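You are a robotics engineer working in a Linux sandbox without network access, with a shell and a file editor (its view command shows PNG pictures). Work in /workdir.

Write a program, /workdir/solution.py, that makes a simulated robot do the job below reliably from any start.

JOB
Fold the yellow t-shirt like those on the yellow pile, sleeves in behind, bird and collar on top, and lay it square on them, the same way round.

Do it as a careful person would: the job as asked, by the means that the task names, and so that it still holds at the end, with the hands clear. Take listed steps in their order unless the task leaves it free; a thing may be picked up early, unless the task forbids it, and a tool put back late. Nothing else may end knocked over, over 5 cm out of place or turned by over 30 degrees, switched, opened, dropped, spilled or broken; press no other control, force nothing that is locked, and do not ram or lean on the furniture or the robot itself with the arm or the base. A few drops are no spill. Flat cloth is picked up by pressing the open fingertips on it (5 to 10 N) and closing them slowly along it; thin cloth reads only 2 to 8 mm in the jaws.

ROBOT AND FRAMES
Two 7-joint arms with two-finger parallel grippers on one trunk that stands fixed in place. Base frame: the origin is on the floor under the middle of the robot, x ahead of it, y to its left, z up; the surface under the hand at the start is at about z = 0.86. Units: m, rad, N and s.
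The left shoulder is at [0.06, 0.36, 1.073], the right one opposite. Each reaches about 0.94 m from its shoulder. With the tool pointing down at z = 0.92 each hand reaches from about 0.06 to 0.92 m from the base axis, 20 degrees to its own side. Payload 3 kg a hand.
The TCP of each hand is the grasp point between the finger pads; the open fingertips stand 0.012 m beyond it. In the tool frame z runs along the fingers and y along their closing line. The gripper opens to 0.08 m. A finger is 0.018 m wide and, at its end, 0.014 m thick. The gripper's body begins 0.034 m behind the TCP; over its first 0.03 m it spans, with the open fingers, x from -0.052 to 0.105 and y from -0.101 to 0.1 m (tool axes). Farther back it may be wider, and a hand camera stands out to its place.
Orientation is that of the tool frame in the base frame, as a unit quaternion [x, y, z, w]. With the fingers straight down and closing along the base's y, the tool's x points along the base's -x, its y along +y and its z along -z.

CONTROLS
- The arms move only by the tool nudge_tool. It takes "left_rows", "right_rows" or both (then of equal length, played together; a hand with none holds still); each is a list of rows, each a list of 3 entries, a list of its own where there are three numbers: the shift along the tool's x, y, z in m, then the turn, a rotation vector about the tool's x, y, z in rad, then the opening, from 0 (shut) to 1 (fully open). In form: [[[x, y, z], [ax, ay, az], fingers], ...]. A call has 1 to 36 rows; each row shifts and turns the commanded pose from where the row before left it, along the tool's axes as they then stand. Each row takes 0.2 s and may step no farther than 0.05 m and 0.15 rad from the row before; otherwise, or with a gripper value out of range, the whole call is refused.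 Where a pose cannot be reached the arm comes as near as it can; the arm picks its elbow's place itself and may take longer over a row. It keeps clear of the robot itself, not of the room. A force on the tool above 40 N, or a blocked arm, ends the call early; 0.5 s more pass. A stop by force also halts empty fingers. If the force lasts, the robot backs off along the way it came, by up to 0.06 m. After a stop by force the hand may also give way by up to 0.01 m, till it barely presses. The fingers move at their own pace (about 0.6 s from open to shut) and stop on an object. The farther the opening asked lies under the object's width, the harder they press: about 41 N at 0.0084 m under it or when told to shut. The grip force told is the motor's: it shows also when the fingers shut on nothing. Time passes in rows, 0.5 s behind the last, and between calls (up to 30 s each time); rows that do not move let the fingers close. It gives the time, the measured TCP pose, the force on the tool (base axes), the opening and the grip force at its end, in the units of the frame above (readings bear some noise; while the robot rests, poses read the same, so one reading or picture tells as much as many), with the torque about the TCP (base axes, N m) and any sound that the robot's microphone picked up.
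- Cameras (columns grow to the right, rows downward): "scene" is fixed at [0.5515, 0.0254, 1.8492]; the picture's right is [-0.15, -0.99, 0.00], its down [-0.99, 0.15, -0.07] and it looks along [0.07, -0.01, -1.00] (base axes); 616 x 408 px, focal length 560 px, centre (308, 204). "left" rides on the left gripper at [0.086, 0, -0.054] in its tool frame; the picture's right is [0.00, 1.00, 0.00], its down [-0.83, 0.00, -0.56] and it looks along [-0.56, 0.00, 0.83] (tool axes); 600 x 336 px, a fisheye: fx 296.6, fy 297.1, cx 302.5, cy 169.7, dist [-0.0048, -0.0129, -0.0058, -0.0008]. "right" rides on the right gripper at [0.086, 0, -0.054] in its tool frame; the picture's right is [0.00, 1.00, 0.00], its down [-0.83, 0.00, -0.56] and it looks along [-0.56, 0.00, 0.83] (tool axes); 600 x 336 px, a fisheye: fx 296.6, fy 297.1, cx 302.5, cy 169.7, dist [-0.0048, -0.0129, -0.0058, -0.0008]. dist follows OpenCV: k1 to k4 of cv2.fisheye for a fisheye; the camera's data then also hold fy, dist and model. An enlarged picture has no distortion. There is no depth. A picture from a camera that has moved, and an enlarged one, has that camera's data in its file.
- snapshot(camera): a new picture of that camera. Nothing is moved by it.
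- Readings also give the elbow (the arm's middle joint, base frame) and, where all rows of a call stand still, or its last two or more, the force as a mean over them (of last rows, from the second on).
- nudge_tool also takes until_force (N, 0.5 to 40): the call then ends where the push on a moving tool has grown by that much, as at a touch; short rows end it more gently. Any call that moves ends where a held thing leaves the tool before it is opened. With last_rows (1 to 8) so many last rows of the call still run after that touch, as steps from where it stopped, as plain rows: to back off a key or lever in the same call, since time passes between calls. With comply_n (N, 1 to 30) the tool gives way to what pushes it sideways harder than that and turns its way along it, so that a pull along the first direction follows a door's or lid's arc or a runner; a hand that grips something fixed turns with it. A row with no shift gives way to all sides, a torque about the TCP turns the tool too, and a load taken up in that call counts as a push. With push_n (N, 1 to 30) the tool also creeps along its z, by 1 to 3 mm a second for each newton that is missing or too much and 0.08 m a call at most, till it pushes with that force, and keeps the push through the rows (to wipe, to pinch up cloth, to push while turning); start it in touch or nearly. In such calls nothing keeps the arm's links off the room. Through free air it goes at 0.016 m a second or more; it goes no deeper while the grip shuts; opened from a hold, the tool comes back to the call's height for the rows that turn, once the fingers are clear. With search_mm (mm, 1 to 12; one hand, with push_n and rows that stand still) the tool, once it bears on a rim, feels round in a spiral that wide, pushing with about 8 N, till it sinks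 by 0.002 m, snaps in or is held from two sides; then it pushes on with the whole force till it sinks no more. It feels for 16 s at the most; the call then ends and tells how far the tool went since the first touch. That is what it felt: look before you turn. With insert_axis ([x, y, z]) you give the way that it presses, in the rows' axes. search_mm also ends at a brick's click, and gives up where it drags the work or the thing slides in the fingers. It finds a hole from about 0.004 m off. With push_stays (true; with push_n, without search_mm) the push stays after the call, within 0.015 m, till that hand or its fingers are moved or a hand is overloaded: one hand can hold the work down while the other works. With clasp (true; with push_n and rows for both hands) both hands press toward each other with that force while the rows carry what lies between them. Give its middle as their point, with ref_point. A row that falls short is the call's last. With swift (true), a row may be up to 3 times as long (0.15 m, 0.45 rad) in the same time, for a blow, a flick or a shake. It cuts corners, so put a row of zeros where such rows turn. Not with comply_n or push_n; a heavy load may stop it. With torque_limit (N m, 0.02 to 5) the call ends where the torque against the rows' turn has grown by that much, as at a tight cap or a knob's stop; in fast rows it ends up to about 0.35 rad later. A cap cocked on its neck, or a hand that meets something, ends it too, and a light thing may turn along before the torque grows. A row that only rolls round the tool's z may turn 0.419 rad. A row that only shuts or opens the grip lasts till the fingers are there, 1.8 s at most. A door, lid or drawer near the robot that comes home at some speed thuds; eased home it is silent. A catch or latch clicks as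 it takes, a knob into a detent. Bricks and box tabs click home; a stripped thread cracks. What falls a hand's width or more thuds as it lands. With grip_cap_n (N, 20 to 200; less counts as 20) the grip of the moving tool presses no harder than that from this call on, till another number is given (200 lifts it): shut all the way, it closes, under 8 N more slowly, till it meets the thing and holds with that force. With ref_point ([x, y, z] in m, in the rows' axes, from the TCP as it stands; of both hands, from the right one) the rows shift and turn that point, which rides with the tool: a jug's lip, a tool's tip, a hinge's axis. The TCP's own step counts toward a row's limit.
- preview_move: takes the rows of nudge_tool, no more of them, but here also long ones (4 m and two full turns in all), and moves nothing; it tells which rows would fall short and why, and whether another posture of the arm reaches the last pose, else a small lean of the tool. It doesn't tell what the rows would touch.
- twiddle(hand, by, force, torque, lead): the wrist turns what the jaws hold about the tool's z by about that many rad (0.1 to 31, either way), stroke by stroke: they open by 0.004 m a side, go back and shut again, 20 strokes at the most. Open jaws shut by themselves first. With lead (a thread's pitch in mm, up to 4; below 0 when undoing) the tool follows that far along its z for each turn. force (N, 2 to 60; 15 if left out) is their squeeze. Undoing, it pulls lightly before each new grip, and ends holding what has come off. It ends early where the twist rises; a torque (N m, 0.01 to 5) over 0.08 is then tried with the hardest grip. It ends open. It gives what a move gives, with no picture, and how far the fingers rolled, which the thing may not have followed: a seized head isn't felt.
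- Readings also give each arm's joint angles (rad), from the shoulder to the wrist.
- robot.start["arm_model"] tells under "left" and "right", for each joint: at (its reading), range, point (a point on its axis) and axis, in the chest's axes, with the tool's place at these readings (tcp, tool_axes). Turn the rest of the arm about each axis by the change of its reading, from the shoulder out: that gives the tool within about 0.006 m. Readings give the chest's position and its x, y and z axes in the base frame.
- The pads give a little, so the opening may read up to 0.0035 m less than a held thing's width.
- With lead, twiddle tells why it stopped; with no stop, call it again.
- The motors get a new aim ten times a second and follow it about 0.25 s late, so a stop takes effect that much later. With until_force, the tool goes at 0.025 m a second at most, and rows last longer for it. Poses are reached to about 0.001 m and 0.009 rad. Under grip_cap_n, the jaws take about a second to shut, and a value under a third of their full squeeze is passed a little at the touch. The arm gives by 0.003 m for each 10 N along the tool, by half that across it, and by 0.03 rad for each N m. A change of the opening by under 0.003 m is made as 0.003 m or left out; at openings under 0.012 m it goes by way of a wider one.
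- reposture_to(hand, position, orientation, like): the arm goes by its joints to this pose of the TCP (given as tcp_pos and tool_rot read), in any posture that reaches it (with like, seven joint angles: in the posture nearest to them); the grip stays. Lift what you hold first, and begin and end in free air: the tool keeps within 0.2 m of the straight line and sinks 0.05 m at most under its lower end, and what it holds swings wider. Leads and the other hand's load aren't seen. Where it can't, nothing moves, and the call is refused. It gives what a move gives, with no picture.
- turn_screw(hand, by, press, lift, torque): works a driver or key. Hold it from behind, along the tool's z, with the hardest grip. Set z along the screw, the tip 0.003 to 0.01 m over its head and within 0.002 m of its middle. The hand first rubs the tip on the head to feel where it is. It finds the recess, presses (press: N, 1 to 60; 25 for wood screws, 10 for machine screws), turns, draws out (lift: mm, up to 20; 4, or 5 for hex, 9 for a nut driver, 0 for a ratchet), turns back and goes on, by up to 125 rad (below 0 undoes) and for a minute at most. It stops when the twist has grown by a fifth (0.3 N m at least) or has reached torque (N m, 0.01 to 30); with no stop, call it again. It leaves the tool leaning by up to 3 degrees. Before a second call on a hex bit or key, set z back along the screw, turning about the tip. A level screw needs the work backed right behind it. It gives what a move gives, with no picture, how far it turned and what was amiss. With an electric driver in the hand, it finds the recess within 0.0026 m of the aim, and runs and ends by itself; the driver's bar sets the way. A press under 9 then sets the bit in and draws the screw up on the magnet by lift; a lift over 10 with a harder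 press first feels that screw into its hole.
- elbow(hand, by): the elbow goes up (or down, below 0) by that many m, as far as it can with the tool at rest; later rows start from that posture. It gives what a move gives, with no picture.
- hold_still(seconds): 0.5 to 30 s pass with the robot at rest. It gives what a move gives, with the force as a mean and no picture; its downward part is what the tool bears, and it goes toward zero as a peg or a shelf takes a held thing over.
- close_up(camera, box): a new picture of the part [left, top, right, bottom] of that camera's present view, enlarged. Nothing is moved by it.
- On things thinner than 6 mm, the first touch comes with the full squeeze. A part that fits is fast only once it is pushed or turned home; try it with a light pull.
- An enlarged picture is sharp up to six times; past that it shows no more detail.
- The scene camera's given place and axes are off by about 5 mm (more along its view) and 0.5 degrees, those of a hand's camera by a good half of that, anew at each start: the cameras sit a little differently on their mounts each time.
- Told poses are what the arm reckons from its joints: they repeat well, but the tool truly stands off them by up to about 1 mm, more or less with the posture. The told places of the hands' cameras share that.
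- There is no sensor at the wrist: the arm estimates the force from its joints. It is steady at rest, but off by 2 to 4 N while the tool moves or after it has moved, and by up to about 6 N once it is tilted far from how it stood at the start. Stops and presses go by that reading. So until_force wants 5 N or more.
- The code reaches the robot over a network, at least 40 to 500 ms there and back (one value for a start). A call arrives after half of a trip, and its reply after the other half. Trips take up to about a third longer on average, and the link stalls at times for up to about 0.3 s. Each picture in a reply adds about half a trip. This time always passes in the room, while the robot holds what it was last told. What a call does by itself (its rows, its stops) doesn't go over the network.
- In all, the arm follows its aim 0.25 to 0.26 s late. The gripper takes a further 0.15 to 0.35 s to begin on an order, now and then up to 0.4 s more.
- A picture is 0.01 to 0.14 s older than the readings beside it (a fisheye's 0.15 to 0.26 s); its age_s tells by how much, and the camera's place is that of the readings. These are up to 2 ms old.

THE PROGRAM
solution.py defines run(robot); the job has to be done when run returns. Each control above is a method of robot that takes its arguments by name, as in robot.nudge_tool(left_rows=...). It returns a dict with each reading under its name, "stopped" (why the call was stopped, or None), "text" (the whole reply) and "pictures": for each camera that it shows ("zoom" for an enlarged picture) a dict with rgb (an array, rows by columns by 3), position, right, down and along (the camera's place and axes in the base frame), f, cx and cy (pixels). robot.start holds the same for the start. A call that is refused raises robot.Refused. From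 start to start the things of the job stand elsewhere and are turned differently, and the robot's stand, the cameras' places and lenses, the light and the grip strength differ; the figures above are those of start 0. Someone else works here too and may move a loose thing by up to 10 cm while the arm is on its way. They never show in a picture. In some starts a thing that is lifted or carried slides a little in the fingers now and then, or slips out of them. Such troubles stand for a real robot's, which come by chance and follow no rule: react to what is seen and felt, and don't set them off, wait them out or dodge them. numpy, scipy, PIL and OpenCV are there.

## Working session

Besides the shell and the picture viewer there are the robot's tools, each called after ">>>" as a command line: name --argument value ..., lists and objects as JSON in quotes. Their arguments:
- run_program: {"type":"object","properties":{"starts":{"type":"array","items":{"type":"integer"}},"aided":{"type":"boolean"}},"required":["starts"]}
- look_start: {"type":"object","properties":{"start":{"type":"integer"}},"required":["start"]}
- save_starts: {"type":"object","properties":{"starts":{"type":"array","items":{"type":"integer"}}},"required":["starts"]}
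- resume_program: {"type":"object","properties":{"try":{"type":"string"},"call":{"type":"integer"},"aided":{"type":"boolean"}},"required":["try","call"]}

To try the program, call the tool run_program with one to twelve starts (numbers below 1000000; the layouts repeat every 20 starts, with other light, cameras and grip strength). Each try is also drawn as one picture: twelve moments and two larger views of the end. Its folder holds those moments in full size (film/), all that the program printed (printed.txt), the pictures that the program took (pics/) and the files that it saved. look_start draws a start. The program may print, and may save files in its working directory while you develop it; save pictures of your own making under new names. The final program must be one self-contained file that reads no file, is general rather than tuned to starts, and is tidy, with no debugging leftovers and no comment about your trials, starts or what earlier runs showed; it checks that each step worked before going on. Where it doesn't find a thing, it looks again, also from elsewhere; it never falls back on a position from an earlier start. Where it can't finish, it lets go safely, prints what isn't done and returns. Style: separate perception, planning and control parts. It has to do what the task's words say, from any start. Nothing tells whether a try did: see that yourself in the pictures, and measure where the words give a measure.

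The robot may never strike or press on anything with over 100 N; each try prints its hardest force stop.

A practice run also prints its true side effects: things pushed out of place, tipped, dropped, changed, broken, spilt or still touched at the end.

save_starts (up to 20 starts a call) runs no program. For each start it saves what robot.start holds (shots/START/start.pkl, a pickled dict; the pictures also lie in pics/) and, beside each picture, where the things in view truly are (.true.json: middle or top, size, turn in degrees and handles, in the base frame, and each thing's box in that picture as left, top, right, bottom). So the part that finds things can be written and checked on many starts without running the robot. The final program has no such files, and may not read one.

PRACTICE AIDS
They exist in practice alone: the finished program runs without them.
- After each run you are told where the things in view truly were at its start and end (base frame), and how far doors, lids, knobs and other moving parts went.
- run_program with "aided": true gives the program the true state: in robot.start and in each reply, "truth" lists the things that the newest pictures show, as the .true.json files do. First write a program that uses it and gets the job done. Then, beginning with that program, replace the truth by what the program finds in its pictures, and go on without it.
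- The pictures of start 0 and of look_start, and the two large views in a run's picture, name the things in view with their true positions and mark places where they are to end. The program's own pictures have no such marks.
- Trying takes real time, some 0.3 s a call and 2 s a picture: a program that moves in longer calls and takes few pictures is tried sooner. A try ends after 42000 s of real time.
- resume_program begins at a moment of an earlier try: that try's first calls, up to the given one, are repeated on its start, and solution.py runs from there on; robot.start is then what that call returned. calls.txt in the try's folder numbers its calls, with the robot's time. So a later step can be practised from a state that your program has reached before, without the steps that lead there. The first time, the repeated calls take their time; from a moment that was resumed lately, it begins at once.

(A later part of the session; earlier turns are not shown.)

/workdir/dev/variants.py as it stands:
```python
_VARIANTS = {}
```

```bash
cd /workdir && wc -l dev/main.py && cat dev/main.py | sed -n 1,420p
```

```text
951 dev/main.py
"""Fold the flat yellow t-shirt like those on the pile and lay it square on them.

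The shirt stays face up. Each of its three folds is made the same way: both hands pinch the
line of the crease, lift it, and drape the cloth so that the part beyond the crease ends up
underneath. The two sides are folded on the table, and the lower half on the pile itself.
"""
from dataclasses import dataclass, fields, replace

import cv2
import numpy as np
from scipy import ndimage, optimize
from scipy.spatial import cKDTree
from scipy.spatial.transform import Rotation

HANDS = ("left", "right")
UP = np.array([0.0, 0.0, 1.0])


class Trouble(Exception):
    """A step did not work."""


def unit(angle):
    return np.array([np.cos(angle), np.sin(angle)])


def heading(vector):
    return float(np.arctan2(vector[1], vector[0]))


def wrap(angle):
    return (angle + np.pi) % (2 * np.pi) - np.pi


def distance(a, b):
    return float(np.linalg.norm(np.subtract(a, b)))


@dataclass(frozen=True)
class Frame:
    """A frame on the table: s runs along `angle`, t to the left of it."""
    origin: np.ndarray
    angle: float

    @property
    def axes(self):
        return np.array([unit(self.angle), unit(self.angle + np.pi / 2)])

    def world(self, st):
        return self.origin + np.asarray(st) @ self.axes

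    def local(self, xy):
        return (np.asarray(xy) - self.origin) @ self.axes.T

    def moved(self, s, t, turn=0.0):
        return Frame(self.world([s, t]), self.angle + turn)


# ---------------------------------------------------------------- perception

CELL = 0.001
MAP_X = np.arange(0.28, 1.0, CELL)
MAP_Y = np.arange(-0.75, 0.75, CELL)
CAMERA_AXES = ("right", "down", "along")
MOUNT_SPREAD = np.array([0.003, 0.003, 0.006, 0.005, 0.005, 0.005, 0.01])   # shift, turn, lens scale


def project(picture, points):
    """Fisheye columns and rows of base-frame points; far outside the picture where out of view."""
    ray = np.asarray(points, float) - picture["position"]
    x, y, z = (ray @ np.asarray(picture[axis]) for axis in CAMERA_AXES)
    radius = np.hypot(x, y) + 1e-9
    angle = np.arctan2(radius, z)
    spread = angle * np.polyval([*picture["dist"][::-1], 1.0], angle ** 2)
    spread = np.where(angle < 1.0, spread, 10.0) / radius
    return picture["cx"] + picture["f"] * spread * x, picture["cy"] + picture["fy"] * spread * y


def corrected(picture, error):
    """The picture with its camera's data put right by a mount error."""
    axes = np.array([picture[axis] for axis in CAMERA_AXES])
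    turned = Rotation.from_rotvec(error[3:6]).as_matrix().T @ axes
    return {**picture, **dict(zip(CAMERA_AXES, turned)), "position": picture["position"] + error[:3] @ axes,
            "f": picture["f"] * (1 + error[6]), "fy": picture["fy"] * (1 + error[6])}


def calibrate(sightings, height_spread):
    """A camera's mount error from (view, map place) sightings of one mark.

    Also gives the mark's position and the worst miss in pixels.
    """
    marks = [np.append(place, view.z) for view, place in sightings]

    def misses(p):
        return np.concatenate([np.subtract(project(corrected(view.picture, p[:7] * MOUNT_SPREAD), p[7:]),
                                           project(view.picture, mark))
                               for (view, _), mark in zip(sightings, marks)])

    best = optimize.least_squares(lambda p: np.r_[misses(p) / 0.4, p[:7], (p[9] - marks[0][2]) / height_spread],
                                  np.r_[np.zeros(7), marks[0]]).x
    return best[:7] * MOUNT_SPREAD, best[7:], np.abs(misses(best)).max()


def clear_pixels(picture, jaws_open):
    """The pixels of a hand camera's picture that its own fingers leave free."""
    clear = np.ones(picture["rgb"].shape[:2], np.uint8)
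    inner = 88 if jaws_open else 0
    finger = np.array([[inner, 58], [175, 58], [250, 175], [inner, 175]])
    for side in (1, -1):
        cv2.fillPoly(clear, [np.int32(finger * [side, 1] + [picture["cx"], picture["cy"]])], 0)
    return clear


@dataclass
class Blob:
    """A connected region on the table, as seen from above."""
    outline: np.ndarray
    centre: np.ndarray
    area: float
    whole: bool
    bird: "Blob | None" = None


class TopView:
    """A picture redrawn as a map of the level plane at height z, sorted into cloth and print."""

    def __init__(self, picture, z, jaws_open=True):
        self.picture, self.z = picture, z
        x, y = np.meshgrid(MAP_X, MAP_Y, indexing="ij")
        u, v = (c.astype(np.float32) for c in project(picture, np.stack([x, y, np.full_like(x, z)], -1)))
        self.seen = cv2.remap(clear_pixels(picture, jaws_open), u, v, cv2.INTER_NEAREST) > 0
        smooth = cv2.GaussianBlur(picture["rgb"].astype(np.float32), (0, 0), 0.8) + 1.0
        red, green, blue = np.moveaxis(cv2.remap(smooth, u, v, cv2.INTER_LINEAR, borderValue=(1, 1, 1)), -1, 0)
        burnt = green > 250         # overexposure makes cloth and wood alike look paler
        warm = self.seen & (green > 0.6 * red) & ((green < 0.99 * red) | burnt) & (green > 25)
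        paleness = blue / green
        wood = warm & ~burnt & (paleness > 0.55) & (paleness < 0.85)
        bare = np.median(paleness[wood]) if wood.any() else 0.7
        self.cloth = self.solid(warm & (paleness < bare - np.where(burnt, 0.06, 0.14)), 7)
        self.ink = self.solid(self.cloth & (paleness > bare + 0.03), 3)
        self.bluish = blue > 0.75 * red
        camera = picture["position"]
        self.steep = self.seen & (np.hypot(x - camera[0], y - camera[1]) < 1.3 * (camera[2] - z))

    @staticmethod
    def solid(mask, size):
        disc = cv2.getStructuringElement(cv2.MORPH_ELLIPSE, (size, size))
        closed = cv2.morphologyEx(mask.astype(np.uint8), cv2.MORPH_CLOSE, disc)
        return cv2.morphologyEx(ndimage.binary_fill_holes(closed).astype(np.uint8), cv2.MORPH_OPEN, disc) > 0

    def blobs(self, mask, least_area):
        corner = np.array([MAP_X[0], MAP_Y[0]])
        hidden = ~ndimage.binary_erosion(self.seen, iterations=3)
        count, labels, stats, centres = cv2.connectedComponentsWithStats(mask.astype(np.uint8))
        for label in range(1, count):
            area = stats[label, cv2.CC_STAT_AREA] * CELL ** 2
            if area >= least_area:
                cells = labels == label
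                contours = cv2.findContours(cells.astype(np.uint8), cv2.RETR_EXTERNAL, cv2.CHAIN_APPROX_NONE)[0]
                yield cells, Blob(corner + CELL * max(contours, key=len)[:, 0, ::-1], corner + CELL * centres[label][::-1],
                                  area, not (cells & hidden).any())

    def birds(self, within=True):
        """The printed birds, the largest first."""
        found = [blob for cells, blob in self.blobs(self.ink & within, 4e-4) if self.bluish[cells].mean() > 0.3]
        return sorted(found, key=lambda blob: -blob.area)

    def patches(self):
        """The pieces of yellow cloth, each with its bird if that shows."""
        return [replace(blob, bird=next(iter(self.birds(cells)), None)) for cells, blob in self.blobs(self.cloth, 0.008)]

    def mismatch(self, outline):
        """The share of the near view on both sides of an outline that is not as the outline has it."""
        inside = np.zeros(self.seen.shape, np.uint8)
        cv2.fillPoly(inside, [np.int32((outline - [MAP_X[0], MAP_Y[0]]) / CELL)[:, ::-1]], 1)
        depth = CELL * (cv2.distanceTransform(inside, cv2.DIST_L2, 3) + cv2.distanceTransform(1 - inside, cv2.DIST_L2, 3))
        band = self.steep & (depth > 0.007) & (depth < 0.03)
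        return float((self.cloth != inside)[band].mean()) if band.any() else 1.0


def fit_frame(parts, pivot, pivot_at):
    """The frame that lays model points on the outlines paired with them; points with no match are ignored.

    The search starts from all headings that put the model point `pivot` at the place `pivot_at`.
    """
    trees = [(points, cKDTree(outline)) for points, outline in parts]

    def posed(p):
        return Frame(pivot_at + p[:2], p[2]).moved(*-pivot)

    def cost(p):
        frame = posed(p)
        return sum(np.minimum(np.hypot(tree.query(frame.world(points))[0], 0.002), 0.01).sum() for points, tree in trees)

    start = min((np.array([0, 0, angle]) for angle in np.radians(np.arange(-180, 180, 3))), key=cost)
    simplex = start + np.vstack([np.zeros(3), np.diag([0.004, 0.004, 0.03])])
    return posed(optimize.minimize(cost, start, method="Nelder-Mead", options={"initial_simplex": simplex, "xatol": 2e-4}).x)


def fit_edge(along, across):
    """Robust straight line across = slope * along + offset."""
    start = [0.0, np.median(across)]
    return optimize.least_squares(lambda p: p[0] * along + p[1] - across, start, loss="soft_l1", f_scale=0.002).x


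@dataclass
class Pattern:
    """The spread-out shirt in its own frame: s from the hem to the collar, t from its middle."""
    outline: np.ndarray
    bird: np.ndarray
    bird_centre: np.ndarray
    bird_area: float

    @classmethod
    def measure(cls, patch):
        """The pattern of a patch; None unless that is as symmetric as a spread-out shirt."""
        points, tree = patch.outline[::4], cKDTree(patch.outline)

        def lopsidedness(p):
            frame = Frame(patch.centre, p[0]).moved(0, p[1])
            return tree.query(frame.world(frame.local(points) * [1, -1]))[0].mean()

        angles = heading(patch.bird.centre - patch.centre) + np.radians(np.arange(-40, 41))
        best = min(angles, key=lambda angle: lopsidedness([angle, 0]))
        fit = optimize.minimize(lopsidedness, [best, 0], method="Nelder-Mead",
                                options={"initial_simplex": [[best, 0], [best + 0.01, 0], [best, 0.002]], "xatol": 2e-4})
        if fit.fun > 0.004:
            return None
        frame = Frame(patch.centre, fit.x[0]).moved(0, fit.x[1])
        s, t = frame.local(patch.outline).T
        frame = frame.moved(np.median(s[(s < 0) & (np.abs(t) < 0.08)]), 0)
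        return cls(frame.local(patch.outline), frame.local(patch.bird.outline), frame.local(patch.bird.centre), patch.bird.area)

    @property
    def sleeve_reach(self):
        return np.abs(self.outline[:, 1]).max()

    def shoulder(self, t):
        """How far from the hem the top edge is at t."""
        return self.outline[np.abs(self.outline[:, 1] - t) < 0.003, 0].max()


@dataclass
class Shirt:
    """The shirt as it lies now."""
    pattern: Pattern
    frame: Frame
    outline: np.ndarray

    @classmethod
    def locate(cls, pattern, shape, patch):
        """The shirt, last seen in this shape, in a patch; None unless its front lies flat from hem to collar."""
        if patch.bird is None or patch.bird.area < 0.7 * pattern.bird_area:
            return None
        frame = fit_frame([(shape[::6], patch.outline), (pattern.bird[::3], patch.bird.outline)],
                          pattern.bird_centre, patch.bird.centre)
        ends = pattern.outline[np.abs(pattern.outline[:, 1]) < 0.045]
        gaps = cKDTree(patch.outline).query(frame.world(ends))[0]
        return cls(pattern, frame, patch.outline) if np.percentile(gaps, 90) < 0.03 else None

    @property
    def shape(self):
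        return self.frame.local(self.outline)

    def edge(self, side, s):
        """How far from the middle the cloth reaches on one side (1 left, -1 right) at s."""
        along, across = self.shape.T
        return (side * across[np.abs(along - s) < 0.004]).max(initial=0.0)


@dataclass
class Slab:
    """A roughly rectangular patch: a frame in its middle with s toward the collar, and its size."""
    frame: Frame
    length: float
    width: float

    @classmethod
    def measure(cls, outline, angle):
        """The rectangle of an outline whose s axis is near `angle`."""
        centre, _, turn = cv2.minAreaRect(np.float32(outline))
        frame = Frame(np.array(centre), angle + wrap(4 * (np.radians(turn) - angle)) / 4)
        for _ in range(2):
            s, t = frame.local(outline).T
            middle = (s > 0.7 * s.min()) & (s < 0.7 * s.max())
            left, right = (fit_edge(s[middle & (side * t > 0)], t[middle & (side * t > 0)]) for side in (1, -1))
            frame = frame.moved(0, (left[1] + right[1]) / 2, (left[0] + right[0]) / 2)
        width = left[1] - right[1]
        s, t = frame.local(outline).T
        low = np.median(s[(s < 0) & (np.abs(t) < 0.35 * width)])
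        high = np.percentile(s[(s > 0) & (np.abs(t) < 0.45 * width)], 90)
        return cls(frame.moved((low + high) / 2, 0), high - low, width)

    @property
    def corners(self):
        return self.frame.world(np.array([[1, 1], [1, -1], [-1, -1], [-1, 1]]) * [self.length / 2, self.width / 2])


@dataclass
class Pile(Slab):
    """The pile: its rectangle, the height of its top, and its bird in its frame."""
    top: float
    bird: np.ndarray
    bird_centre: np.ndarray
    bird_area: float

    @classmethod
    def seen_in(cls, view, near):
        """The pile nearest to a place in a view of its top; None unless it shows whole with its bird."""
        edges = [patch for patch in TopView(view.picture, view.z - 0.012).patches() if patch.whole and patch.bird]
        birds = view.birds()
        if not edges or not birds:
            return None
        patch = min(edges, key=lambda patch: distance(patch.centre, near))
        bird = min(birds, key=lambda bird: distance(bird.centre, patch.centre))
        slab = Slab.measure(patch.outline, heading(patch.centre - bird.centre))
        frame = slab.frame
        return cls(frame, slab.length, slab.width, view.z, frame.local(bird.outline), frame.local(bird.centre), bird.area)

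    def placed_by(self, view):
        """The pile where a view's nearest whole bird says it is; None if no such bird shows."""
        expected = self.frame.world(self.bird_centre)
        birds = [bird for bird in view.birds()
                 if bird.whole and 0.6 < bird.area / self.bird_area < 1.6 and distance(bird.centre, expected) < 0.16]
        if not birds:
            return None
        bird = min(birds, key=lambda bird: distance(bird.centre, expected))
        return replace(self, frame=fit_frame([(self.bird[::2], bird.outline)], self.bird_centre, bird.centre))

    def shift_to(self, other):
        return np.linalg.norm(other.corners - self.corners, axis=1).max()


def faults(packet, rims, pile):
    """What is not neat about the folded shirt on the pile, from its patch and its outlines seen over each side."""
    def overhangs(slab, outline):
        s, t = slab.frame.local(outline).T
        return np.array([s.max(), -s.min(), t.max(), -t.min()]) - np.repeat([slab.length, slab.width], 2) / 2

    own = Slab.measure(packet.outline, pile.frame.angle)
    over_pile = overhangs(pile, packet.outline)
    bird = packet.bird
    checks = {
        "its edges are off the pile's": np.abs(over_pile).max() > 0.025,
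        "its size is not the pile's": np.abs(over_pile[::2] + over_pile[1::2]).max() > 0.025,
        "something sticks out": overhangs(own, packet.outline).max() > 0.015,
        "something hangs over the pile's side": any(overhangs(pile, rim)[2:].max() > 0.025 for rim in rims),
        "its bird is creased or out of place": bird is None or bird.area < 0.85 * pile.bird_area
        or distance(pile.frame.local(bird.centre), pile.bird_centre) > 0.025,
    }
    return [fault for fault, found in checks.items() if found]


# ------------------------------------------------------------------ planning

TIP = 0.012                 # fingertips beyond the TCP
REACH = 0.708               # from a shoulder to its wrist's centre
CAMERA_IN_TOOL = np.array([0.086, 0.0, -0.054])
SHOULDER = {"left": np.array([0.06, 0.36, 1.073]), "right": np.array([0.06, -0.36, 1.073])}
END_INSET = 0.02                # of a side crease's pinches from the hem and the shoulder
EDGE_INSET = 0.015              # of the waist's pinches from the folded edges
HEM_IN, TOP_IN = 0.004, 0.008   # of a side crease from the pile's edge; it rolls outward while the shirt hangs
SLACK, TOE_IN = 0.024, 0.2      # of the hands while the halved strip hangs, which keeps its side flaps shut
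PITCH = 0.4                     # lays a pinched crease over toward the outside
WORK_LINE = {1: ([0.688, -0.085], -0.87),       # middle and heading of the first crease, by its side, such
             -1: ([0.668, -0.165], -2.09)}      # that both arms reach all the creases that follow


def tool_down(yaw):
    """Fingers straight down; at yaw 0 the camera is on the robot's side of the hand."""
    return Rotation.from_euler("z", yaw) * Rotation.from_quat([0, 1, 0, 0])


def tilted(rotation, toward, angle):
    """The tool with its wrist leaning by `angle` toward the heading `toward`."""
    return Rotation.from_rotvec(angle * np.append(unit(toward + np.pi / 2), 0)) * rotation


def stretch(hand, position, rotation):
    """Least distance from the shoulder to the wrist's centre at this pose."""
    axis = rotation.apply(UP)
    to_shoulder = SHOULDER[hand] - (position - 0.207 * axis)
    axial = to_shoulder @ axis
    return np.hypot(axial, np.linalg.norm(to_shoulder - axial * axis) - 0.088)


def eased(hand, position, rotation):
    """The tool leaning toward its shoulder as little as the arm's reach needs."""
    toward = heading(SHOULDER[hand] - position)
    for angle in np.arange(0, 0.8, 0.01):
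        leaning = tilted(rotation, toward, angle)
        if stretch(hand, position, leaning) < REACH:
            break
    return leaning


def look_pose(hand, target, height, yaw=0.0, tilt=0.16):
    """The pose whose camera faces a point from `height` above it; with more tilt it looks more steeply down."""
    rotation = tilted(tool_down(yaw), yaw, tilt)
    camera = target + height * np.append(-np.tan(0.5 - tilt) * unit(yaw), 1.0)
    position = camera - rotation.apply(CAMERA_IN_TOOL)
    return position, eased(hand, position, rotation)


def survey_poses(hand, mark):
    """Poses that show a mark from several sides and slants, and in several parts of the picture."""
    inward = -1 if hand == "left" else 1
    return [look_pose(hand, mark + [0, aside, 0], height, inward * yaw, tilt) for aside, height, yaw, tilt in (
        (0.14, 0.3, 0.0, 0.16), (-0.14, 0.3, 0.0, 0.16), (0.0, 0.26, 0.0, 0.42), (0.0, 0.22, 1.4, -0.25), (0.0, 0.26, 2.6, 0.16))]


@dataclass(frozen=True)
class Hold:
    """Both hands on one crease. The jaws close across it and the cameras are on the outside."""
    centre: np.ndarray
    angle: float            # heading from the left hand to the right
    span: float
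    z: float                # of the fingertips
    lean: float = 0.0       # wrists apart
    pitch: float = 0.0      # wrists toward the right of the crease's heading
```

```bash
cd /workdir && sed -n 420,951p dev/main.py
```

```text
    pitch: float = 0.0      # wrists toward the right of the crease's heading

    @classmethod
    def between(cls, left, right, z, lean=0.0):
        return cls((left + right) / 2, heading(right - left), distance(left, right), z, lean)

    def wanted(self, hand):
        """A hand's TCP, as if its fingers pointed down, and its rotation."""
        outward = self.angle + (np.pi if hand == "left" else 0)
        rotation = tilted(tool_down(outward - np.pi), outward, self.lean)
        return (np.append(self.centre + self.span / 2 * unit(outward), self.z + TIP),
                tilted(rotation, self.angle - np.pi / 2, self.pitch))

    def pose(self, hand):
        position, rotation = self.wanted(hand)
        rotation = eased(hand, position, rotation)
        return position - TIP * (UP + rotation.apply(UP)), rotation

    def evened(self):
        """Both wrists pitched alike as far as the reach needs, since one that leans alone skews the cloth."""
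        for pitch in np.arange(self.pitch, 1.0, 0.02):
            hold = self.at(0.02 * (np.sin(pitch) - np.sin(self.pitch)), pitch=pitch)
            if all(stretch(hand, *hold.wanted(hand)) < REACH for hand in HANDS):
                break
        return hold

    def at(self, across=0.0, **changes):
        """The hold moved toward the right of the crease's heading."""
        return replace(self, centre=self.centre + across * unit(self.angle - np.pi / 2), **changes)

    def hover(self):
        return replace(self, z=self.z + 0.05)

    def aloof(self):
        """High above the hold, with the hands apart and more nearly abreast, where the arms have room."""
        return replace(self, z=self.z + 0.14, span=max(self.span, 0.28), pitch=0.0,
                       angle=self.angle - 0.25 * wrap(self.angle + np.pi / 2))

    def blend(self, other, share):
        return Hold(*((1 - share) * getattr(self, field.name) + share * getattr(other, field.name) for field in fields(self)))


@dataclass
class Fold:
    """The holds of one fold: where to pinch, the way up, and the way down."""
    pinch: Hold
    lift: list
    drape: list


def half_width(pile):
    return (pile.width - HEM_IN - TOP_IN) / 2


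def crease_ends(shirt, side, pile):
    """The hem and shoulder pinches (s, t) of one side's crease."""
    hem, top = side * (pile.width / 2 - HEM_IN), side * (pile.width / 2 - TOP_IN)
    return np.array([[END_INSET, hem], [shirt.pattern.shoulder(top) - END_INSET, top]])


def open_sides(shirt, pile):
    """The sides that still reach beyond their creases; none once the strip is about as narrow as the pile."""
    stations, creases = np.linspace(*crease_ends(shirt, 1, pile), 30).T
    edges = {side: np.array([shirt.edge(side, s) for s in stations]) for side in (1, -1)}
    if (edges[1] + edges[-1]).max() < pile.width + 0.016:
        return []
    return [side for side, edge in edges.items() if (edge > creases + 0.022).any()]


def leading_side(shirt):
    """The side to fold first: with the hands uncrossed on its crease, it lies to their left."""
    return 1 if np.cos(shirt.frame.angle + np.pi / 3) > 0 else -1


def side_pinch(shirt, side, pile, table):
    return Hold.between(*shirt.frame.world(crease_ends(shirt, side, pile)[::leading_side(shirt)]), table + 0.003)


def tuck(end, outward, table):
    """The last holds of a side fold, shallow so that the short flap at the hem is swept under."""
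    return [end.at(-outward * behind, z=table + height, pitch=outward * PITCH)
            for behind, height in ((0.065, 0.048), (0.03, 0.024), (0.0, 0.016))]


def turning_fold(shirt, pile, table, opening):
    """Lift the shirt clear by its leading crease, turn it aslant for both arms, and drape it over the flap."""
    side = leading_side(shirt)
    start = side_pinch(shirt, side, pile, table)
    centre, angle = WORK_LINE[side]
    clear_of_pile = np.clip(pile.corners[:, 1].min() - 0.135, -0.06, 0.0)
    end = replace(start, centre=np.add(centre, [0, clear_of_pile]), angle=angle)
    hang = half_width(pile) + shirt.pattern.sleeve_reach - opening / 2
    top = end.at(hang + 0.06, z=table + hang + 0.03)
    lift = [start.blend(top, 0.12).at(z=table + 0.15), start.blend(top, 0.35).at(z=table + hang + 0.015), top]
    return Fold(start, lift, [end.at(hang + 0.03, z=table + hang), *tuck(end, -1, table)])


def standing_fold(shirt, side, pile, table, opening):
    """Raise one crease toward the other till its sleeve hangs free, then drape it back over the flap."""
    start = side_pinch(shirt, side, pile, table)
    outward = -side * leading_side(shirt)
    high = table + shirt.pattern.sleeve_reach - half_width(pile) - opening / 2 + 0.02
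    lift = [start.at(outward * (short - 2 * half_width(pile)), z=high) for short in (0.053, 0.038)]
    return Fold(start, lift, tuck(start, outward, table))


def waist_pinch(shirt, pile, table):
    """The hold across the strip, a pile's length from the collar, and the length of the part below it."""
    strip = Slab.measure(shirt.outline, shirt.frame.angle)
    s = min(strip.length / 2 - pile.length - 0.002, -0.004)
    square = replace(shirt, frame=strip.frame)
    left, right = (strip.frame.world([s, side * (square.edge(side, s) - EDGE_INSET)]) for side in (1, -1))
    lean = max(0.13, 8.6 * (0.121 - distance(left, right)))       # keeps the grippers' bodies apart
    return Hold.between(left, right, table + 0.008, lean), strip.length / 2 + s


def stacking_fold(start, lower_length, pile, opening):
    """Carry the halved strip to a lookout before the pile and on past it, and swing it down onto it, taut all the way."""
    hang = lower_length + 0.012 - opening / 2
    reach = hang + 0.035
    end = replace(start, centre=pile.frame.world([opening / 2 - 0.003 - pile.length / 2, 0]),
                  angle=start.angle + wrap(pile.frame.angle - np.pi / 2 - start.angle))

    def swung(swing):
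        spread = np.clip(4 * swing / np.pi - 1, 0, 1)
        return end.at(-reach * (1 - np.sin(swing)), z=pile.top + 0.022 + (hang - 0.035) * np.cos(swing),
                      span=start.span - SLACK * (1 - spread), lean=start.lean + TOE_IN * (1 - 0.4 * spread),
                      pitch=min(PITCH, 0.8 * swing))

    over = swung(0.0).at(z=pile.top + hang + 0.025)
    lookout = over.at(0.3, z=over.z + 0.04)
    lift = [start.blend(lookout, 0.05).at(z=start.z + hang + 0.04), start.blend(lookout, 0.2).at(z=lookout.z), lookout]
    return Fold(start, lift, [hold.evened() for hold in (over, *map(swung, np.linspace(0, np.pi / 2, 7)))])


def second_lookout(lookout):
    """From the hold before the pile, one past it, which shows what the hanging shirt hid."""
    return lookout.at(-0.28, z=lookout.z - 0.03)


def pat_holds(pile):
    """Where the fingertips press the folded shirt flat, from its fold toward its shoulders."""
    return [Hold(pile.frame.world([share * pile.length, 0]), pile.frame.angle - np.pi / 2, 0.115, pile.top + 0.028, 0.26)
            for share in (-0.29, -0.06, 0.17)]


# ------------------------------------------------------------------- control

JAW = 0.08                                      # full opening
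SIDE_OPENING, WAIST_OPENING = 0.035, 0.052      # of the jaws before a pinch
PAT_OPENING = 0.04
PINCH_N, PAT_N = 8, 12
EMPTY, TWO_LAYERS, FOUR_LAYERS = 0.001, 0.002, 0.004            # what the shut jaws read
POSTURE = {"left": [0.5, 0.6, 0.0, 1.7, 0.0, 1.0, -0.8],        # the right elbow stays out to its side,
           "right": [-0.5, 1.15, 1.3, 1.4, -1.1, 1.3, -1.2]}    # which leaves room for the left hand
FIRST_LOOK = {"left": [0.6, 0.3], "right": [0.62, -0.18]}       # each hand searches its half of the table from here
PILE_LOOKS = ((0.34, 0.0, 0.16), (0.28, 0.0, 0.42),             # height, yaw and tilt of the left camera
              (0.21, 0.0, 0.42), (0.26, -2.6, 0.16), (0.24, 0.0, 0.16))
TABLE_Z = 0.86


class Arms:
    """Moves the hands along base-frame poses."""

    def __init__(self, robot):
        self.robot, self.reading = robot, robot.start
        self.opening = JAW

    def pose(self, hand):
        return np.array(self.reading[f"{hand}_tcp_pos"]), Rotation.from_quat(self.reading[f"{hand}_tool_rot"])

    def least_width(self):
        return min(self.reading[f"{hand}_gripper_width"] for hand in HANDS)

    def call(self, control, **arguments):
        """Whether a call ran to its end; one that did not may be taken up again from the new readings.

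        Cloth that settles in the jaws can read as a drop, so that stop counts only if the jaws are empty.
        """
        try:
            self.reading = control(**arguments)
        except self.robot.Refused:
            self.reading = self.robot.hold_still(seconds=0.5)
            return False
        stop = self.reading["stopped"]
        if stop and not ("left the tool" in stop and self.least_width() > EMPTY):
            raise Trouble(stop)
        return not stop

    def travel(self, hand, pose):
        """Through free air to a pose: into the arm's working posture if there is a way, else straight."""
        if not self.call(self.robot.reposture_to, hand=hand, position=pose[0].tolist(),
                         orientation=pose[1].as_quat().tolist(), like=POSTURE[hand]):
            self.straight({hand: pose}, 0.035)

    def rows(self, hand, track):
        position, rotation = self.pose(hand)
        rows = []
        for next_position, next_rotation in track:
            rows.append([rotation.inv().apply(next_position - position).tolist(),
                         (rotation.inv() * next_rotation).as_rotvec().tolist(), self.opening / JAW])
            position, rotation = next_position, next_rotation
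        return rows

    def play(self, tracks):
        """One row for each pose of the hands' tracks."""
        lead = next(iter(tracks))
        done = breaks = 0
        while done < len(tracks[lead]):
            part = {hand: track[done:done + 36] for hand, track in tracks.items()}
            if self.call(self.robot.nudge_tool, **{f"{hand}_rows": self.rows(hand, track) for hand, track in part.items()}):
                done += 36
            elif breaks < 4:
                breaks += 1
                done += np.argmin([distance(self.pose(lead)[0], position) for position, _ in part[lead]])
            else:
                raise Trouble("a move could not be made")
        for hand, track in tracks.items():
            if distance(self.pose(hand)[0], track[-1][0]) > 0.012:
                raise Trouble(f"the {hand} hand fell short")

    @staticmethod
    def sampled(poses_at, step):
        """The hands' tracks along poses_at(0..1), in steps no longer than given."""
        count = 1
        while True:
            poses = [poses_at(share) for share in np.linspace(0, 1, count + 1)]
            worst = max(max(distance(a[hand][0], b[hand][0]) / step, (a[hand][1].inv() * b[hand][1]).magnitude() / 0.11)
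                        for a, b in zip(poses, poses[1:]) for hand in a)
            if worst <= 1:
                return {hand: [pose[hand] for pose in poses[1:]] for hand in poses[0]}
            count = int(np.ceil(count * worst))

    def straight(self, targets, step):
        def between(start, end, share):
            turn = (start[1].inv() * end[1]).as_rotvec()
            return start[0] + share * (end[0] - start[0]), start[1] * Rotation.from_rotvec(share * turn)

        starts = {hand: self.pose(hand) for hand in targets}
        self.play(self.sampled(lambda share: {hand: between(starts[hand], targets[hand], share) for hand in targets}, step))

    def shift(self, shifts):
        """Hands straight by so much, without turning."""
        self.straight({hand: (self.pose(hand)[0] + shifts[hand], self.pose(hand)[1]) for hand in shifts}, 0.03)

    def reach(self, hold, step):
        """Both hands straight to a hold."""
        self.straight({hand: hold.pose(hand) for hand in HANDS}, step)

    def follow(self, holds, step):
        """Both hands from the first hold, where they are, through the others."""
        legs = [self.sampled(lambda share: {hand: start.blend(end, share).pose(hand) for hand in HANDS}, step)
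                for start, end in zip(holds, holds[1:])]
        self.play({hand: [pose for leg in legs for pose in leg[hand]] for hand in HANDS})

    def set_jaws(self, opening, count=1, **options):
        """Both jaws to an opening, in `count` rows that stand still."""
        self.opening = float(opening)
        rows = [[[0, 0, 0], [0, 0, 0], self.opening / JAW]] * count
        if not any(self.call(self.robot.nudge_tool, left_rows=rows, right_rows=rows, **options) for _ in range(4)):
            raise Trouble("the jaws could not be worked")

    def press(self, force):
        """Both hands down till they bear on what is under them."""
        for _ in range(4):
            self.set_jaws(self.opening, 9, push_n=force)
            if all(self.reading[f"{hand}_wrist_force"][2] > 0.65 * force for hand in HANDS):
                return
        raise Trouble("the fingertips found nothing to press on")

    def slide(self, opening, force):
        """Press the fingertips on the cloth and slide them to an opening: closing gathers it, opening spreads it."""
        self.press(force)
        for step in np.linspace(self.opening, opening, 6)[1:]:
            self.set_jaws(step, push_n=force)


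class Folder:
    """The job, step by step."""

    def __init__(self, robot):
        self.robot, self.arms = robot, Arms(robot)
        self.mounts = {hand: np.zeros(7) for hand in HANDS}
        self.table = TABLE_Z
        self.pattern = self.shape = self.pile = None
        self.shirt_at = np.array(FIRST_LOOK["right"])

    # Looking

    def view(self, hand, z):
        picture = self.robot.snapshot(camera=hand)["pictures"][hand]
        return TopView(corrected(picture, self.mounts[hand]), z, self.arms.opening == JAW)

    def search(self, hand, near, z, height, fits, name):
        """The nearest whole patch that fits, looking from one place after another."""
        places = [near + offset for offset in ([0, 0], [0, 0], [0, 0.15], [0, -0.15], [-0.1, 0], [0.1, 0])]
        for index, place in enumerate(places):
            self.arms.travel(hand, look_pose(hand, np.append(place, z), height))
            patches = sorted(filter(fits, self.view(hand, z).patches()), key=lambda patch: distance(patch.centre, near))
            if patches and patches[0].whole:
                return patches[0]
            if patches and index == 0:
                places[1] = patches[0].centre
        raise Trouble(f"{name} is not to be seen")

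    def find_shirt_patch(self):
        patch = self.search("right", self.shirt_at, self.table + 0.005, 0.48, lambda patch: patch.area > 0.04, "the shirt")
        self.shirt_at = patch.centre
        return patch

    def find_pile_patch(self, near, z):
        return self.search("left", near, z, 0.34, lambda patch: patch.bird and patch.area < 0.05, "the pile")

    def survey_mark(self, hand, find, z, height_spread):
        """Calibrate a hand's camera on the bird that `find` gives, and return that bird's position."""
        for _ in range(3):
            mark, sightings = np.append(find(), z), []
            for pose in survey_poses(hand, mark):
                self.arms.travel(hand, pose)
                view = self.view(hand, z)
                sightings += [(view, bird.centre) for bird in view.birds() if distance(bird.centre, mark[:2]) < 0.04][:1]
            if len(sightings) >= 3:
                error, mark, miss = calibrate(sightings, height_spread)
                if miss < 2.0:
                    self.mounts[hand] = error
                    break
        return mark

    def measure_pile(self, near, top):
        """Measure the pile from one place after another, till two views of it agree."""
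        centre, found = self.find_pile_patch(near, top).centre, []
        for height, yaw, tilt in PILE_LOOKS:
            self.arms.travel("left", look_pose("left", np.append(centre, top), height, yaw, tilt))
            pile = Pile.seen_in(self.view("left", top), centre)
            if pile and any(pile.shift_to(other) < 0.008 for other in found):
                self.pile = pile
                return
            if pile:
                centre = pile.frame.origin
                found.append(pile)
        raise Trouble("the pile could not be measured")

    def survey(self):
        """Calibrate both hands' cameras, and measure the pile and the spread-out shirt."""
        def pile_mark():
            return self.find_pile_patch(np.array(FIRST_LOOK["left"]), self.table + 0.04).bird.centre

        def shirt_mark():
            patch = self.find_shirt_patch()
            return (patch.bird or patch).centre

        self.arms.set_jaws(JAW)
        mark = self.survey_mark("left", pile_mark, self.table + 0.04, 0.03)
        self.measure_pile(mark[:2], mark[2])
        self.survey_mark("right", shirt_mark, self.table + 0.005, 0.003)
        for _ in range(3):
            patch = self.find_shirt_patch()
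            self.pattern = patch.bird and Pattern.measure(patch)
            if self.pattern:
                self.shape = self.pattern.outline
                return
        raise Trouble("the shirt does not lie spread out and face up")

    def stand_back(self):
        """The hands open and up to their lookouts, the one farther from its own first."""
        poses = {"left": look_pose("left", np.append(self.pile.frame.origin, self.pile.top), 0.34),
                 "right": look_pose("right", np.append(self.shirt_at, self.table + 0.005), 0.48)}
        for hand in sorted(HANDS, key=lambda hand: -distance(self.arms.pose(hand)[0][:2], poses[hand][0][:2])):
            self.arms.travel(hand, poses[hand])
        self.arms.set_jaws(JAW)

    def look(self):
        """The shirt as it lies now; the pile is measured anew if it has been moved."""
        self.stand_back()
        seen = self.pile.placed_by(self.view("left", self.pile.top))
        if seen is None or self.pile.shift_to(seen) > 0.012:
            self.measure_pile(self.pile.frame.origin, self.pile.top)
        for _ in range(2):
            shirt = Shirt.locate(self.pattern, self.shape, self.find_shirt_patch())
            if shirt:
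                self.shape = shirt.shape
                return shirt
        raise Trouble("the shirt's front no longer lies flat")

    def glimpse_pile(self):
        """The pile as each of the hands' cameras finds it while the shirt hangs between them."""
        found = [self.pile.placed_by(self.view(hand, self.pile.top)) for hand in HANDS]
        return [pile for pile in found if pile]

    def packet_from(self, aside):
        """The patch of the pile with the shirt on it, from straight above a place beside its middle."""
        z, frame = self.pile.top + 0.02, self.pile.frame
        self.arms.travel("left", look_pose("left", np.append(frame.world([0, aside]), z), 0.28, tilt=0.42))
        patches = self.view("left", z).patches()
        if not patches:
            raise Trouble("the folded shirt is not to be seen")
        return min(patches, key=lambda patch: distance(patch.centre, frame.origin))

    # Handling

    def pinch(self, hold, opening, least, shirt):
        """Pinch up the cloth at a hold and give the opening that this took: a thin pinch is spread out and made wider."""
        arms = self.arms
        for hand in reversed(HANDS):
            arms.travel(hand, hold.aloof().pose(hand))
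        arms.opening = opening
        arms.follow([hold.aloof(), hold.at(z=hold.z + 0.08), hold.hover()], 0.035)
        if max(self.view(hand, hold.z).mismatch(shirt.outline) for hand in HANDS) > 0.2:
            raise Trouble("the shirt has been moved")
        for wider in (0.0, 0.008):
            arms.follow([hold.hover(), hold.at(z=hold.z + 0.008)], 0.02)
            if wider:
                arms.slide(opening + wider, PINCH_N)
            arms.slide(0.0, PINCH_N)
            arms.reach(hold.hover(), 0.015)
            if arms.least_width() >= least:
                break
        if arms.least_width() < EMPTY:
            raise Trouble("the fingers do not get the cloth")
        return opening + wider

    def drape(self, holds, opening):
        """From the first hold, where the hands are, down to the last; let go, and draw the fingers off the crease."""
        arms, end = self.arms, holds[-1]
        if arms.least_width() < EMPTY:
            raise Trouble("the cloth has slipped out")
        arms.follow(holds[:-2], 0.024)
        arms.follow(holds[-3:], 0.016)
        arms.set_jaws(opening)
        off = end.at(0.022 * np.sign(end.pitch), z=end.z + 0.025)
        above = off.at(z=off.z + 0.02)
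        arms.follow([end, off, above], 0.015)
        arms.follow([above, above.aloof()], 0.03)

    def let_go(self):
        """Set down whatever the hands hold, open them and lift them clear."""
        arms = self.arms
        if arms.opening == 0:
            drops = {}
            for hand in HANDS:
                position = arms.pose(hand)[0]
                floor = self.pile.top + 0.02 if distance(position[:2], self.pile.frame.origin) < 0.2 else self.table
                drops[hand] = min(0.0, floor + 0.028 - position[2]) * UP
            try:
                arms.shift(drops)
            finally:
                arms.set_jaws(SIDE_OPENING)
        arms.shift({hand: max(0.0, self.table + 0.17 - arms.pose(hand)[0][2]) * UP for hand in HANDS})

    # The steps

    def fold_side(self, shirt, sides):
        if len(sides) == 2:
            fold, step = turning_fold(shirt, self.pile, self.table, SIDE_OPENING), 0.035
        else:
            fold, step = standing_fold(shirt, sides[0], self.pile, self.table, SIDE_OPENING), 0.02
        opening = self.pinch(fold.pinch, SIDE_OPENING, TWO_LAYERS, shirt)
        self.arms.follow([fold.pinch.hover(), *fold.lift], step)
        self.drape([fold.lift[-1], *fold.drape], opening)

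    def stack(self, shirt):
        """Halve the strip onto the pile, wherever that stands when the hands get there."""
        arms = self.arms
        start, lower_length = waist_pinch(shirt, self.pile, self.table)
        opening = self.pinch(start, WAIST_OPENING, FOUR_LAYERS, shirt)
        fold = stacking_fold(start, lower_length, self.pile, opening)
        arms.follow([start.hover(), fold.lift[0]], 0.025)
        arms.follow(fold.lift, 0.025)
        here = fold.lift[-1]
        for _ in range(2):
            seen = self.glimpse_pile()
            if not seen:
                here = second_lookout(here)
                arms.follow([fold.lift[-1], here], 0.02)
                seen = self.glimpse_pile()
            if not seen or min(map(self.pile.shift_to, seen)) < 0.015:
                break
            self.pile = seen[0]
            fold = stacking_fold(start, lower_length, self.pile, opening)
            arms.follow([here, fold.lift[-1]], 0.02)
            here = fold.lift[-1]
        arms.follow([here, fold.drape[0]], 0.024)
        self.drape(fold.drape, opening)

    def fold_and_stack(self):
        """Look, make whichever fold is due, and look again, till the shirt is on the pile."""
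        for _ in range(8):
            shirt = self.look()
            sides = open_sides(shirt, self.pile)
            try:
                if not sides:
                    return self.stack(shirt)
                self.fold_side(shirt, sides)
            except Trouble as trouble:
                print("Trying again:", trouble)
                self.let_go()
        raise Trouble("the folds did not come right")

    def pat_flat(self):
        arms = self.arms
        arms.opening = PAT_OPENING
        for hold in pat_holds(self.pile):
            above = hold.at(z=hold.z + 0.028)
            arms.reach(above, 0.025)
            arms.reach(hold, 0.025)
            arms.press(PAT_N)
            arms.reach(above, 0.02)
        arms.follow([above, above.aloof()], 0.03)

    def inspect(self):
        self.stand_back()
        rims = [self.packet_from(side * self.pile.width / 2).outline for side in (-1, 1)]
        found = faults(self.packet_from(0.0), rims, self.pile)
        if found:
            raise Trouble("the shirt lies on the pile, but " + " and ".join(found))


def run(robot):
    folder = Folder(robot)
    steps = {"finding the shirt and the pile": folder.survey, "folding the shirt onto the pile": folder.fold_and_stack,
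             "patting it flat": folder.pat_flat, "making sure that it lies neatly": folder.inspect}
    for index, step in enumerate(steps.values()):
        try:
            step()
        except Exception as trouble:        # whatever went wrong, the hands must still be drawn clear
            print(f"Not done: {', '.join(list(steps)[index:])} ({trouble}).")
            try:
                folder.let_go()
            except Trouble as more:
                print("The hands could not be drawn clear:", more)
            return
    print("Done: the shirt lies folded on the pile.")
```

View /tmp/m.png

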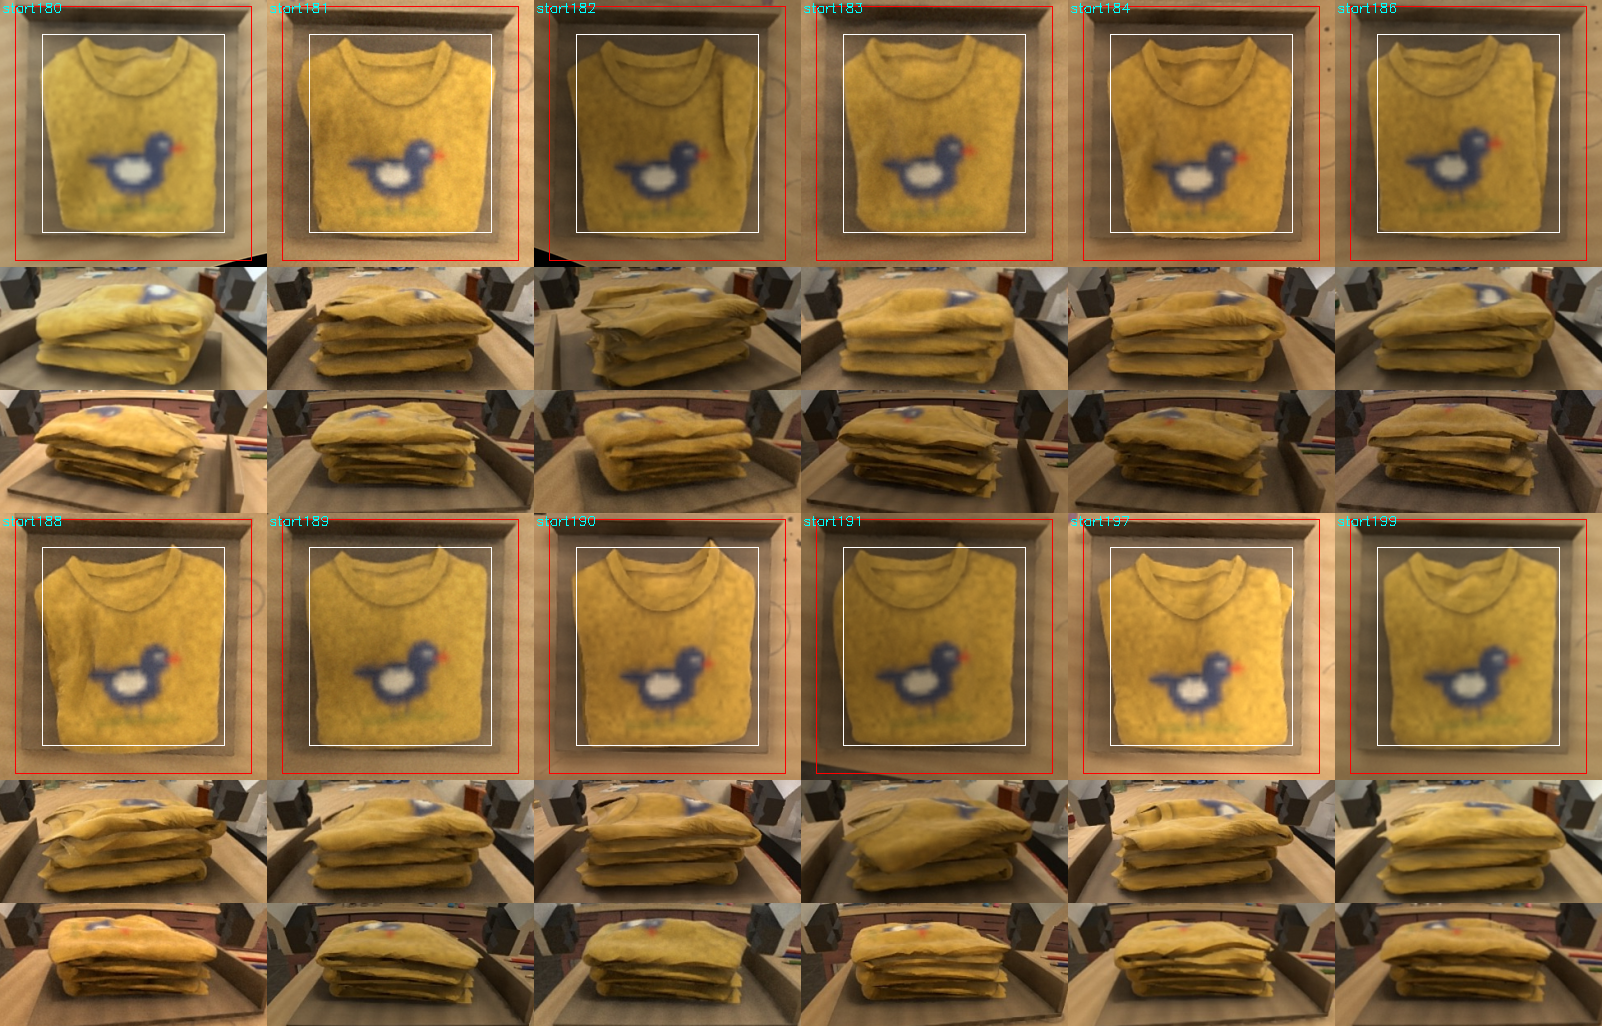

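```bash
cd /workdir && ls runs/026_start182 runs/026_start182/pics runs/026_start182/film; cat dev/build.sh; cat dev/ends.py; cat dev/square.py
```

```text
runs/026_start182:
calls.txt
film
film.png
log.txt
p1_side_left.jpg
p1_side_right.jpg
pics
printed.txt
solution.py

runs/026_start182/film:
00_0s.png
01_23s.png
02_43s.png
03_66s.png
04_83s.png
05_104s.png
06_118s.png
07_142s.png
08_169s.png
09_201s.png
10_239s.png
11_274s.png

runs/026_start182/pics:
000_left.json
000_left.png
000_right.json
000_right.png
000_scene.json
000_scene.png
003_left.json
003_left.png
005_left.json
005_left.png
008_left.json
008_left.png
010_left.json
010_left.png
013_left.json
013_left.png
015_left.json
015_left.png
018_left.json
018_left.png
020_left.json
020_left.png
023_left.json
023_left.png
025_right.json
025_right.png
028_right.json
028_right.png
030_right.json
030_right.png
033_right.json
033_right.png
035_right.json
035_right.png
038_right.json
038_right.png
040_right.json
040_right.png
045_left.json
045_left.png
047_right.json
047_right.png
053_left.json
053_left.png
054_right.json
054_right.png
078_left.json
078_left.png
080_right.json
080_right.png
085_left.json
085_left.png
086_right.json
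086_right.png
109_left.json
109_left.png
111_right.json
111_right.png
116_left.json
116_left.png
117_right.json
117_right.png
130_left.json
130_left.png
131_right.json
131_right.png
159_left.json
159_left.png
161_left.json
161_left.png
163_left.json
163_left.png
167_left.json
167_left.png
171_right.json
171_right.png
cd /workdir && cat dev/main.py dev/starts.py dev/variants.py dev/wrap.py > solution.py && python -c "import solution"
import sys,glob,re,ast; sys.path.insert(0,'dev')
import numpy as np, cv2, json
import main as M
from strips import load, local_view
ims=[]
only=[int(a) for a in sys.argv[2:]]
for d in sorted(glob.glob(f'runs/{sys.argv[1]}_start*'),key=lambda d:int(d.split('start')[1])):
    L=open(d+'/log.txt').read()
    if '## end' not in L or (only and int(d.split('start')[1]) not in only): continue
    n=int(d.split('start')[1])%20
    T=json.load(open(glob.glob(f'shots/{n}/pics/*left.true.json')[0]))['things']+json.load(open(glob.glob(f'shots/{n}/pics/*scene.true.json')[0]))['things']
    pl=max([x for x in T if x['name'].startswith('folded')],key=lambda x:x['centre'][2])
    fr=M.Frame(np.array(pl['centre'][:2]),np.radians(pl['yaw']+90))
    cal=np.array(re.search(r'## calib \d \[(.*?)\]',L)[1].split(),float)
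    for k,m in enumerate(re.finditer('## end',L)):
        f=sorted(glob.glob(d+'/pics/*_left.png'))[L[:m.start()].count("snapshot {'camera': 'left'}")][:-4]
        im=local_view(M.corrected(load(f),cal),0.925,fr,0.12,0.12,0.0009)[...,::-1].copy()
        c=im.shape[0]/2
        for a,b,col in ((0.089,0.0815,(255,255,255)),(0.114,0.1065,(0,0,255))): cv2.rectangle(im,(int(c-b/0.0009),int(c-a/0.0009)),(int(c+b/0.0009),int(c+a/0.0009)),col,1)
        cv2.putText(im,d.split('_')[1]+' pat'*k,(2,12),0,0.45,(255,255,0),1)
        sides=[cv2.resize(cv2.imread(d+f'/p{k+1}_side_{h}.jpg')[::-1,::-1][30:180,140:465],(im.shape[1],123),interpolation=cv2.INTER_AREA) for h in ('left','right')]
        ims.append(np.vstack([im]+sides))
cols=min(6,len(ims))
while len(ims)%cols: ims.append(np.zeros_like(ims[0]))
cv2.imwrite('/tmp/m.png',np.vstack([np.hstack(ims[i:i+cols]) for i in range(0,len(ims),cols)]))
"""Squareness of the end states of dev-build runs, and of the bare pile."""
import sys,glob,re,json; sys.path.insert(0,'dev')
import numpy as np, cv2, main as M
from strips import load
from multiprocessing import Pool
def shape(outline,fr):
    st=fr.local(outline); w,h=cv2.minAreaRect(np.float32(st))[1]; fill=cv2.contourArea(np.float32(st))/(w*h)
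    own=M.Slab.measure(outline,fr.angle); o=own.frame.local(outline)
    im=np.zeros((300,300),np.uint8); cv2.fillPoly(im,[np.int32(o[:,::-1]*1000+150)],1); P=np.argwhere(im)-150.
    q=np.percentile(P,[2,98],axis=0); out=np.r_[P.max(0)-q[1],q[0]-P.min(0)]
    W=[np.ptp(o[np.abs(o[:,0]-s)<0.003,1]) for s in (-0.065,-0.03,0.01,0.045)]
    return [1000*np.ptp(o[:,0]),1000*np.ptp(o[:,1]),100*fill,1000*(np.abs(o[:,1]).max()-own.width/2),out.max(),*np.multiply(W,1000),np.degrees(M.wrap(own.frame.angle-fr.angle))]
def one(d):
    L=open(d+'/log.txt').read()
    if '## end' not in L: return None
    n=int(d.split('start')[1])%20
    T=json.load(open(f'shots/{n}/pics/000_left.true.json'))['things']+json.load(open(f'shots/{n}/pics/000_scene.true.json'))['things']
    pl=max([x for x in T if x['name'].startswith('folded')],key=lambda x:x['centre'][2]); fr=M.Frame(np.array(pl['centre'][:2]),np.radians(pl['yaw']+90))
    cal=np.array(re.search(r'## calib \d \[(.*?)\]',L)[1].split(),float)
    pics=sorted(glob.glob(d+'/pics/*_left.png')); k=L[:L.find('## end')].count("snapshot {'camera': 'left'}")
    get=lambda f,z:min(M.TopView(M.corrected(load(f[:-4]),cal),z).patches(),key=lambda e:M.distance(e.centre,fr.origin)).outline
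    k0=L[:L.find('## pile')].count("snapshot {'camera': 'left'}")
    look=[l for l in L.split('\n') if l.startswith('## look')][-1]; e=np.array(eval(look[look.find('[['):]))
    return d[5:].replace('_start',' '),'A' if n in (0,2,3,4,5,7,9,10,15,16,19) else 'T',shape(get(pics[k],0.922),fr),e.sum(0),shape(get(pics[k0],0.895),fr)
if __name__=='__main__':
  for run in sys.argv[1:]:
    R=[r for r in Pool(2).map(one,sorted(glob.glob(f'runs/{run}_start*'),key=lambda d:int(d.split('start')[1]))) if r]
    f=lambda a:' '.join('%4d'%round(x) for x in a)
    print(' '*11+' len  wid fill side 2-98  widths fold..collar turn | strip hem..shoulder')
    for r in R: print(r[0].ljust(8),r[1],f(r[2]),'|',f(r[3]))
    for k in 'AT': print('mean    ',k,f(np.mean([r[2] for r in R if r[1]==k],0)),'|',f(np.mean([r[3] for r in R if r[1]==k],0)))
    print('pile      ',f(np.median([r[4] for r in R],0)))
```

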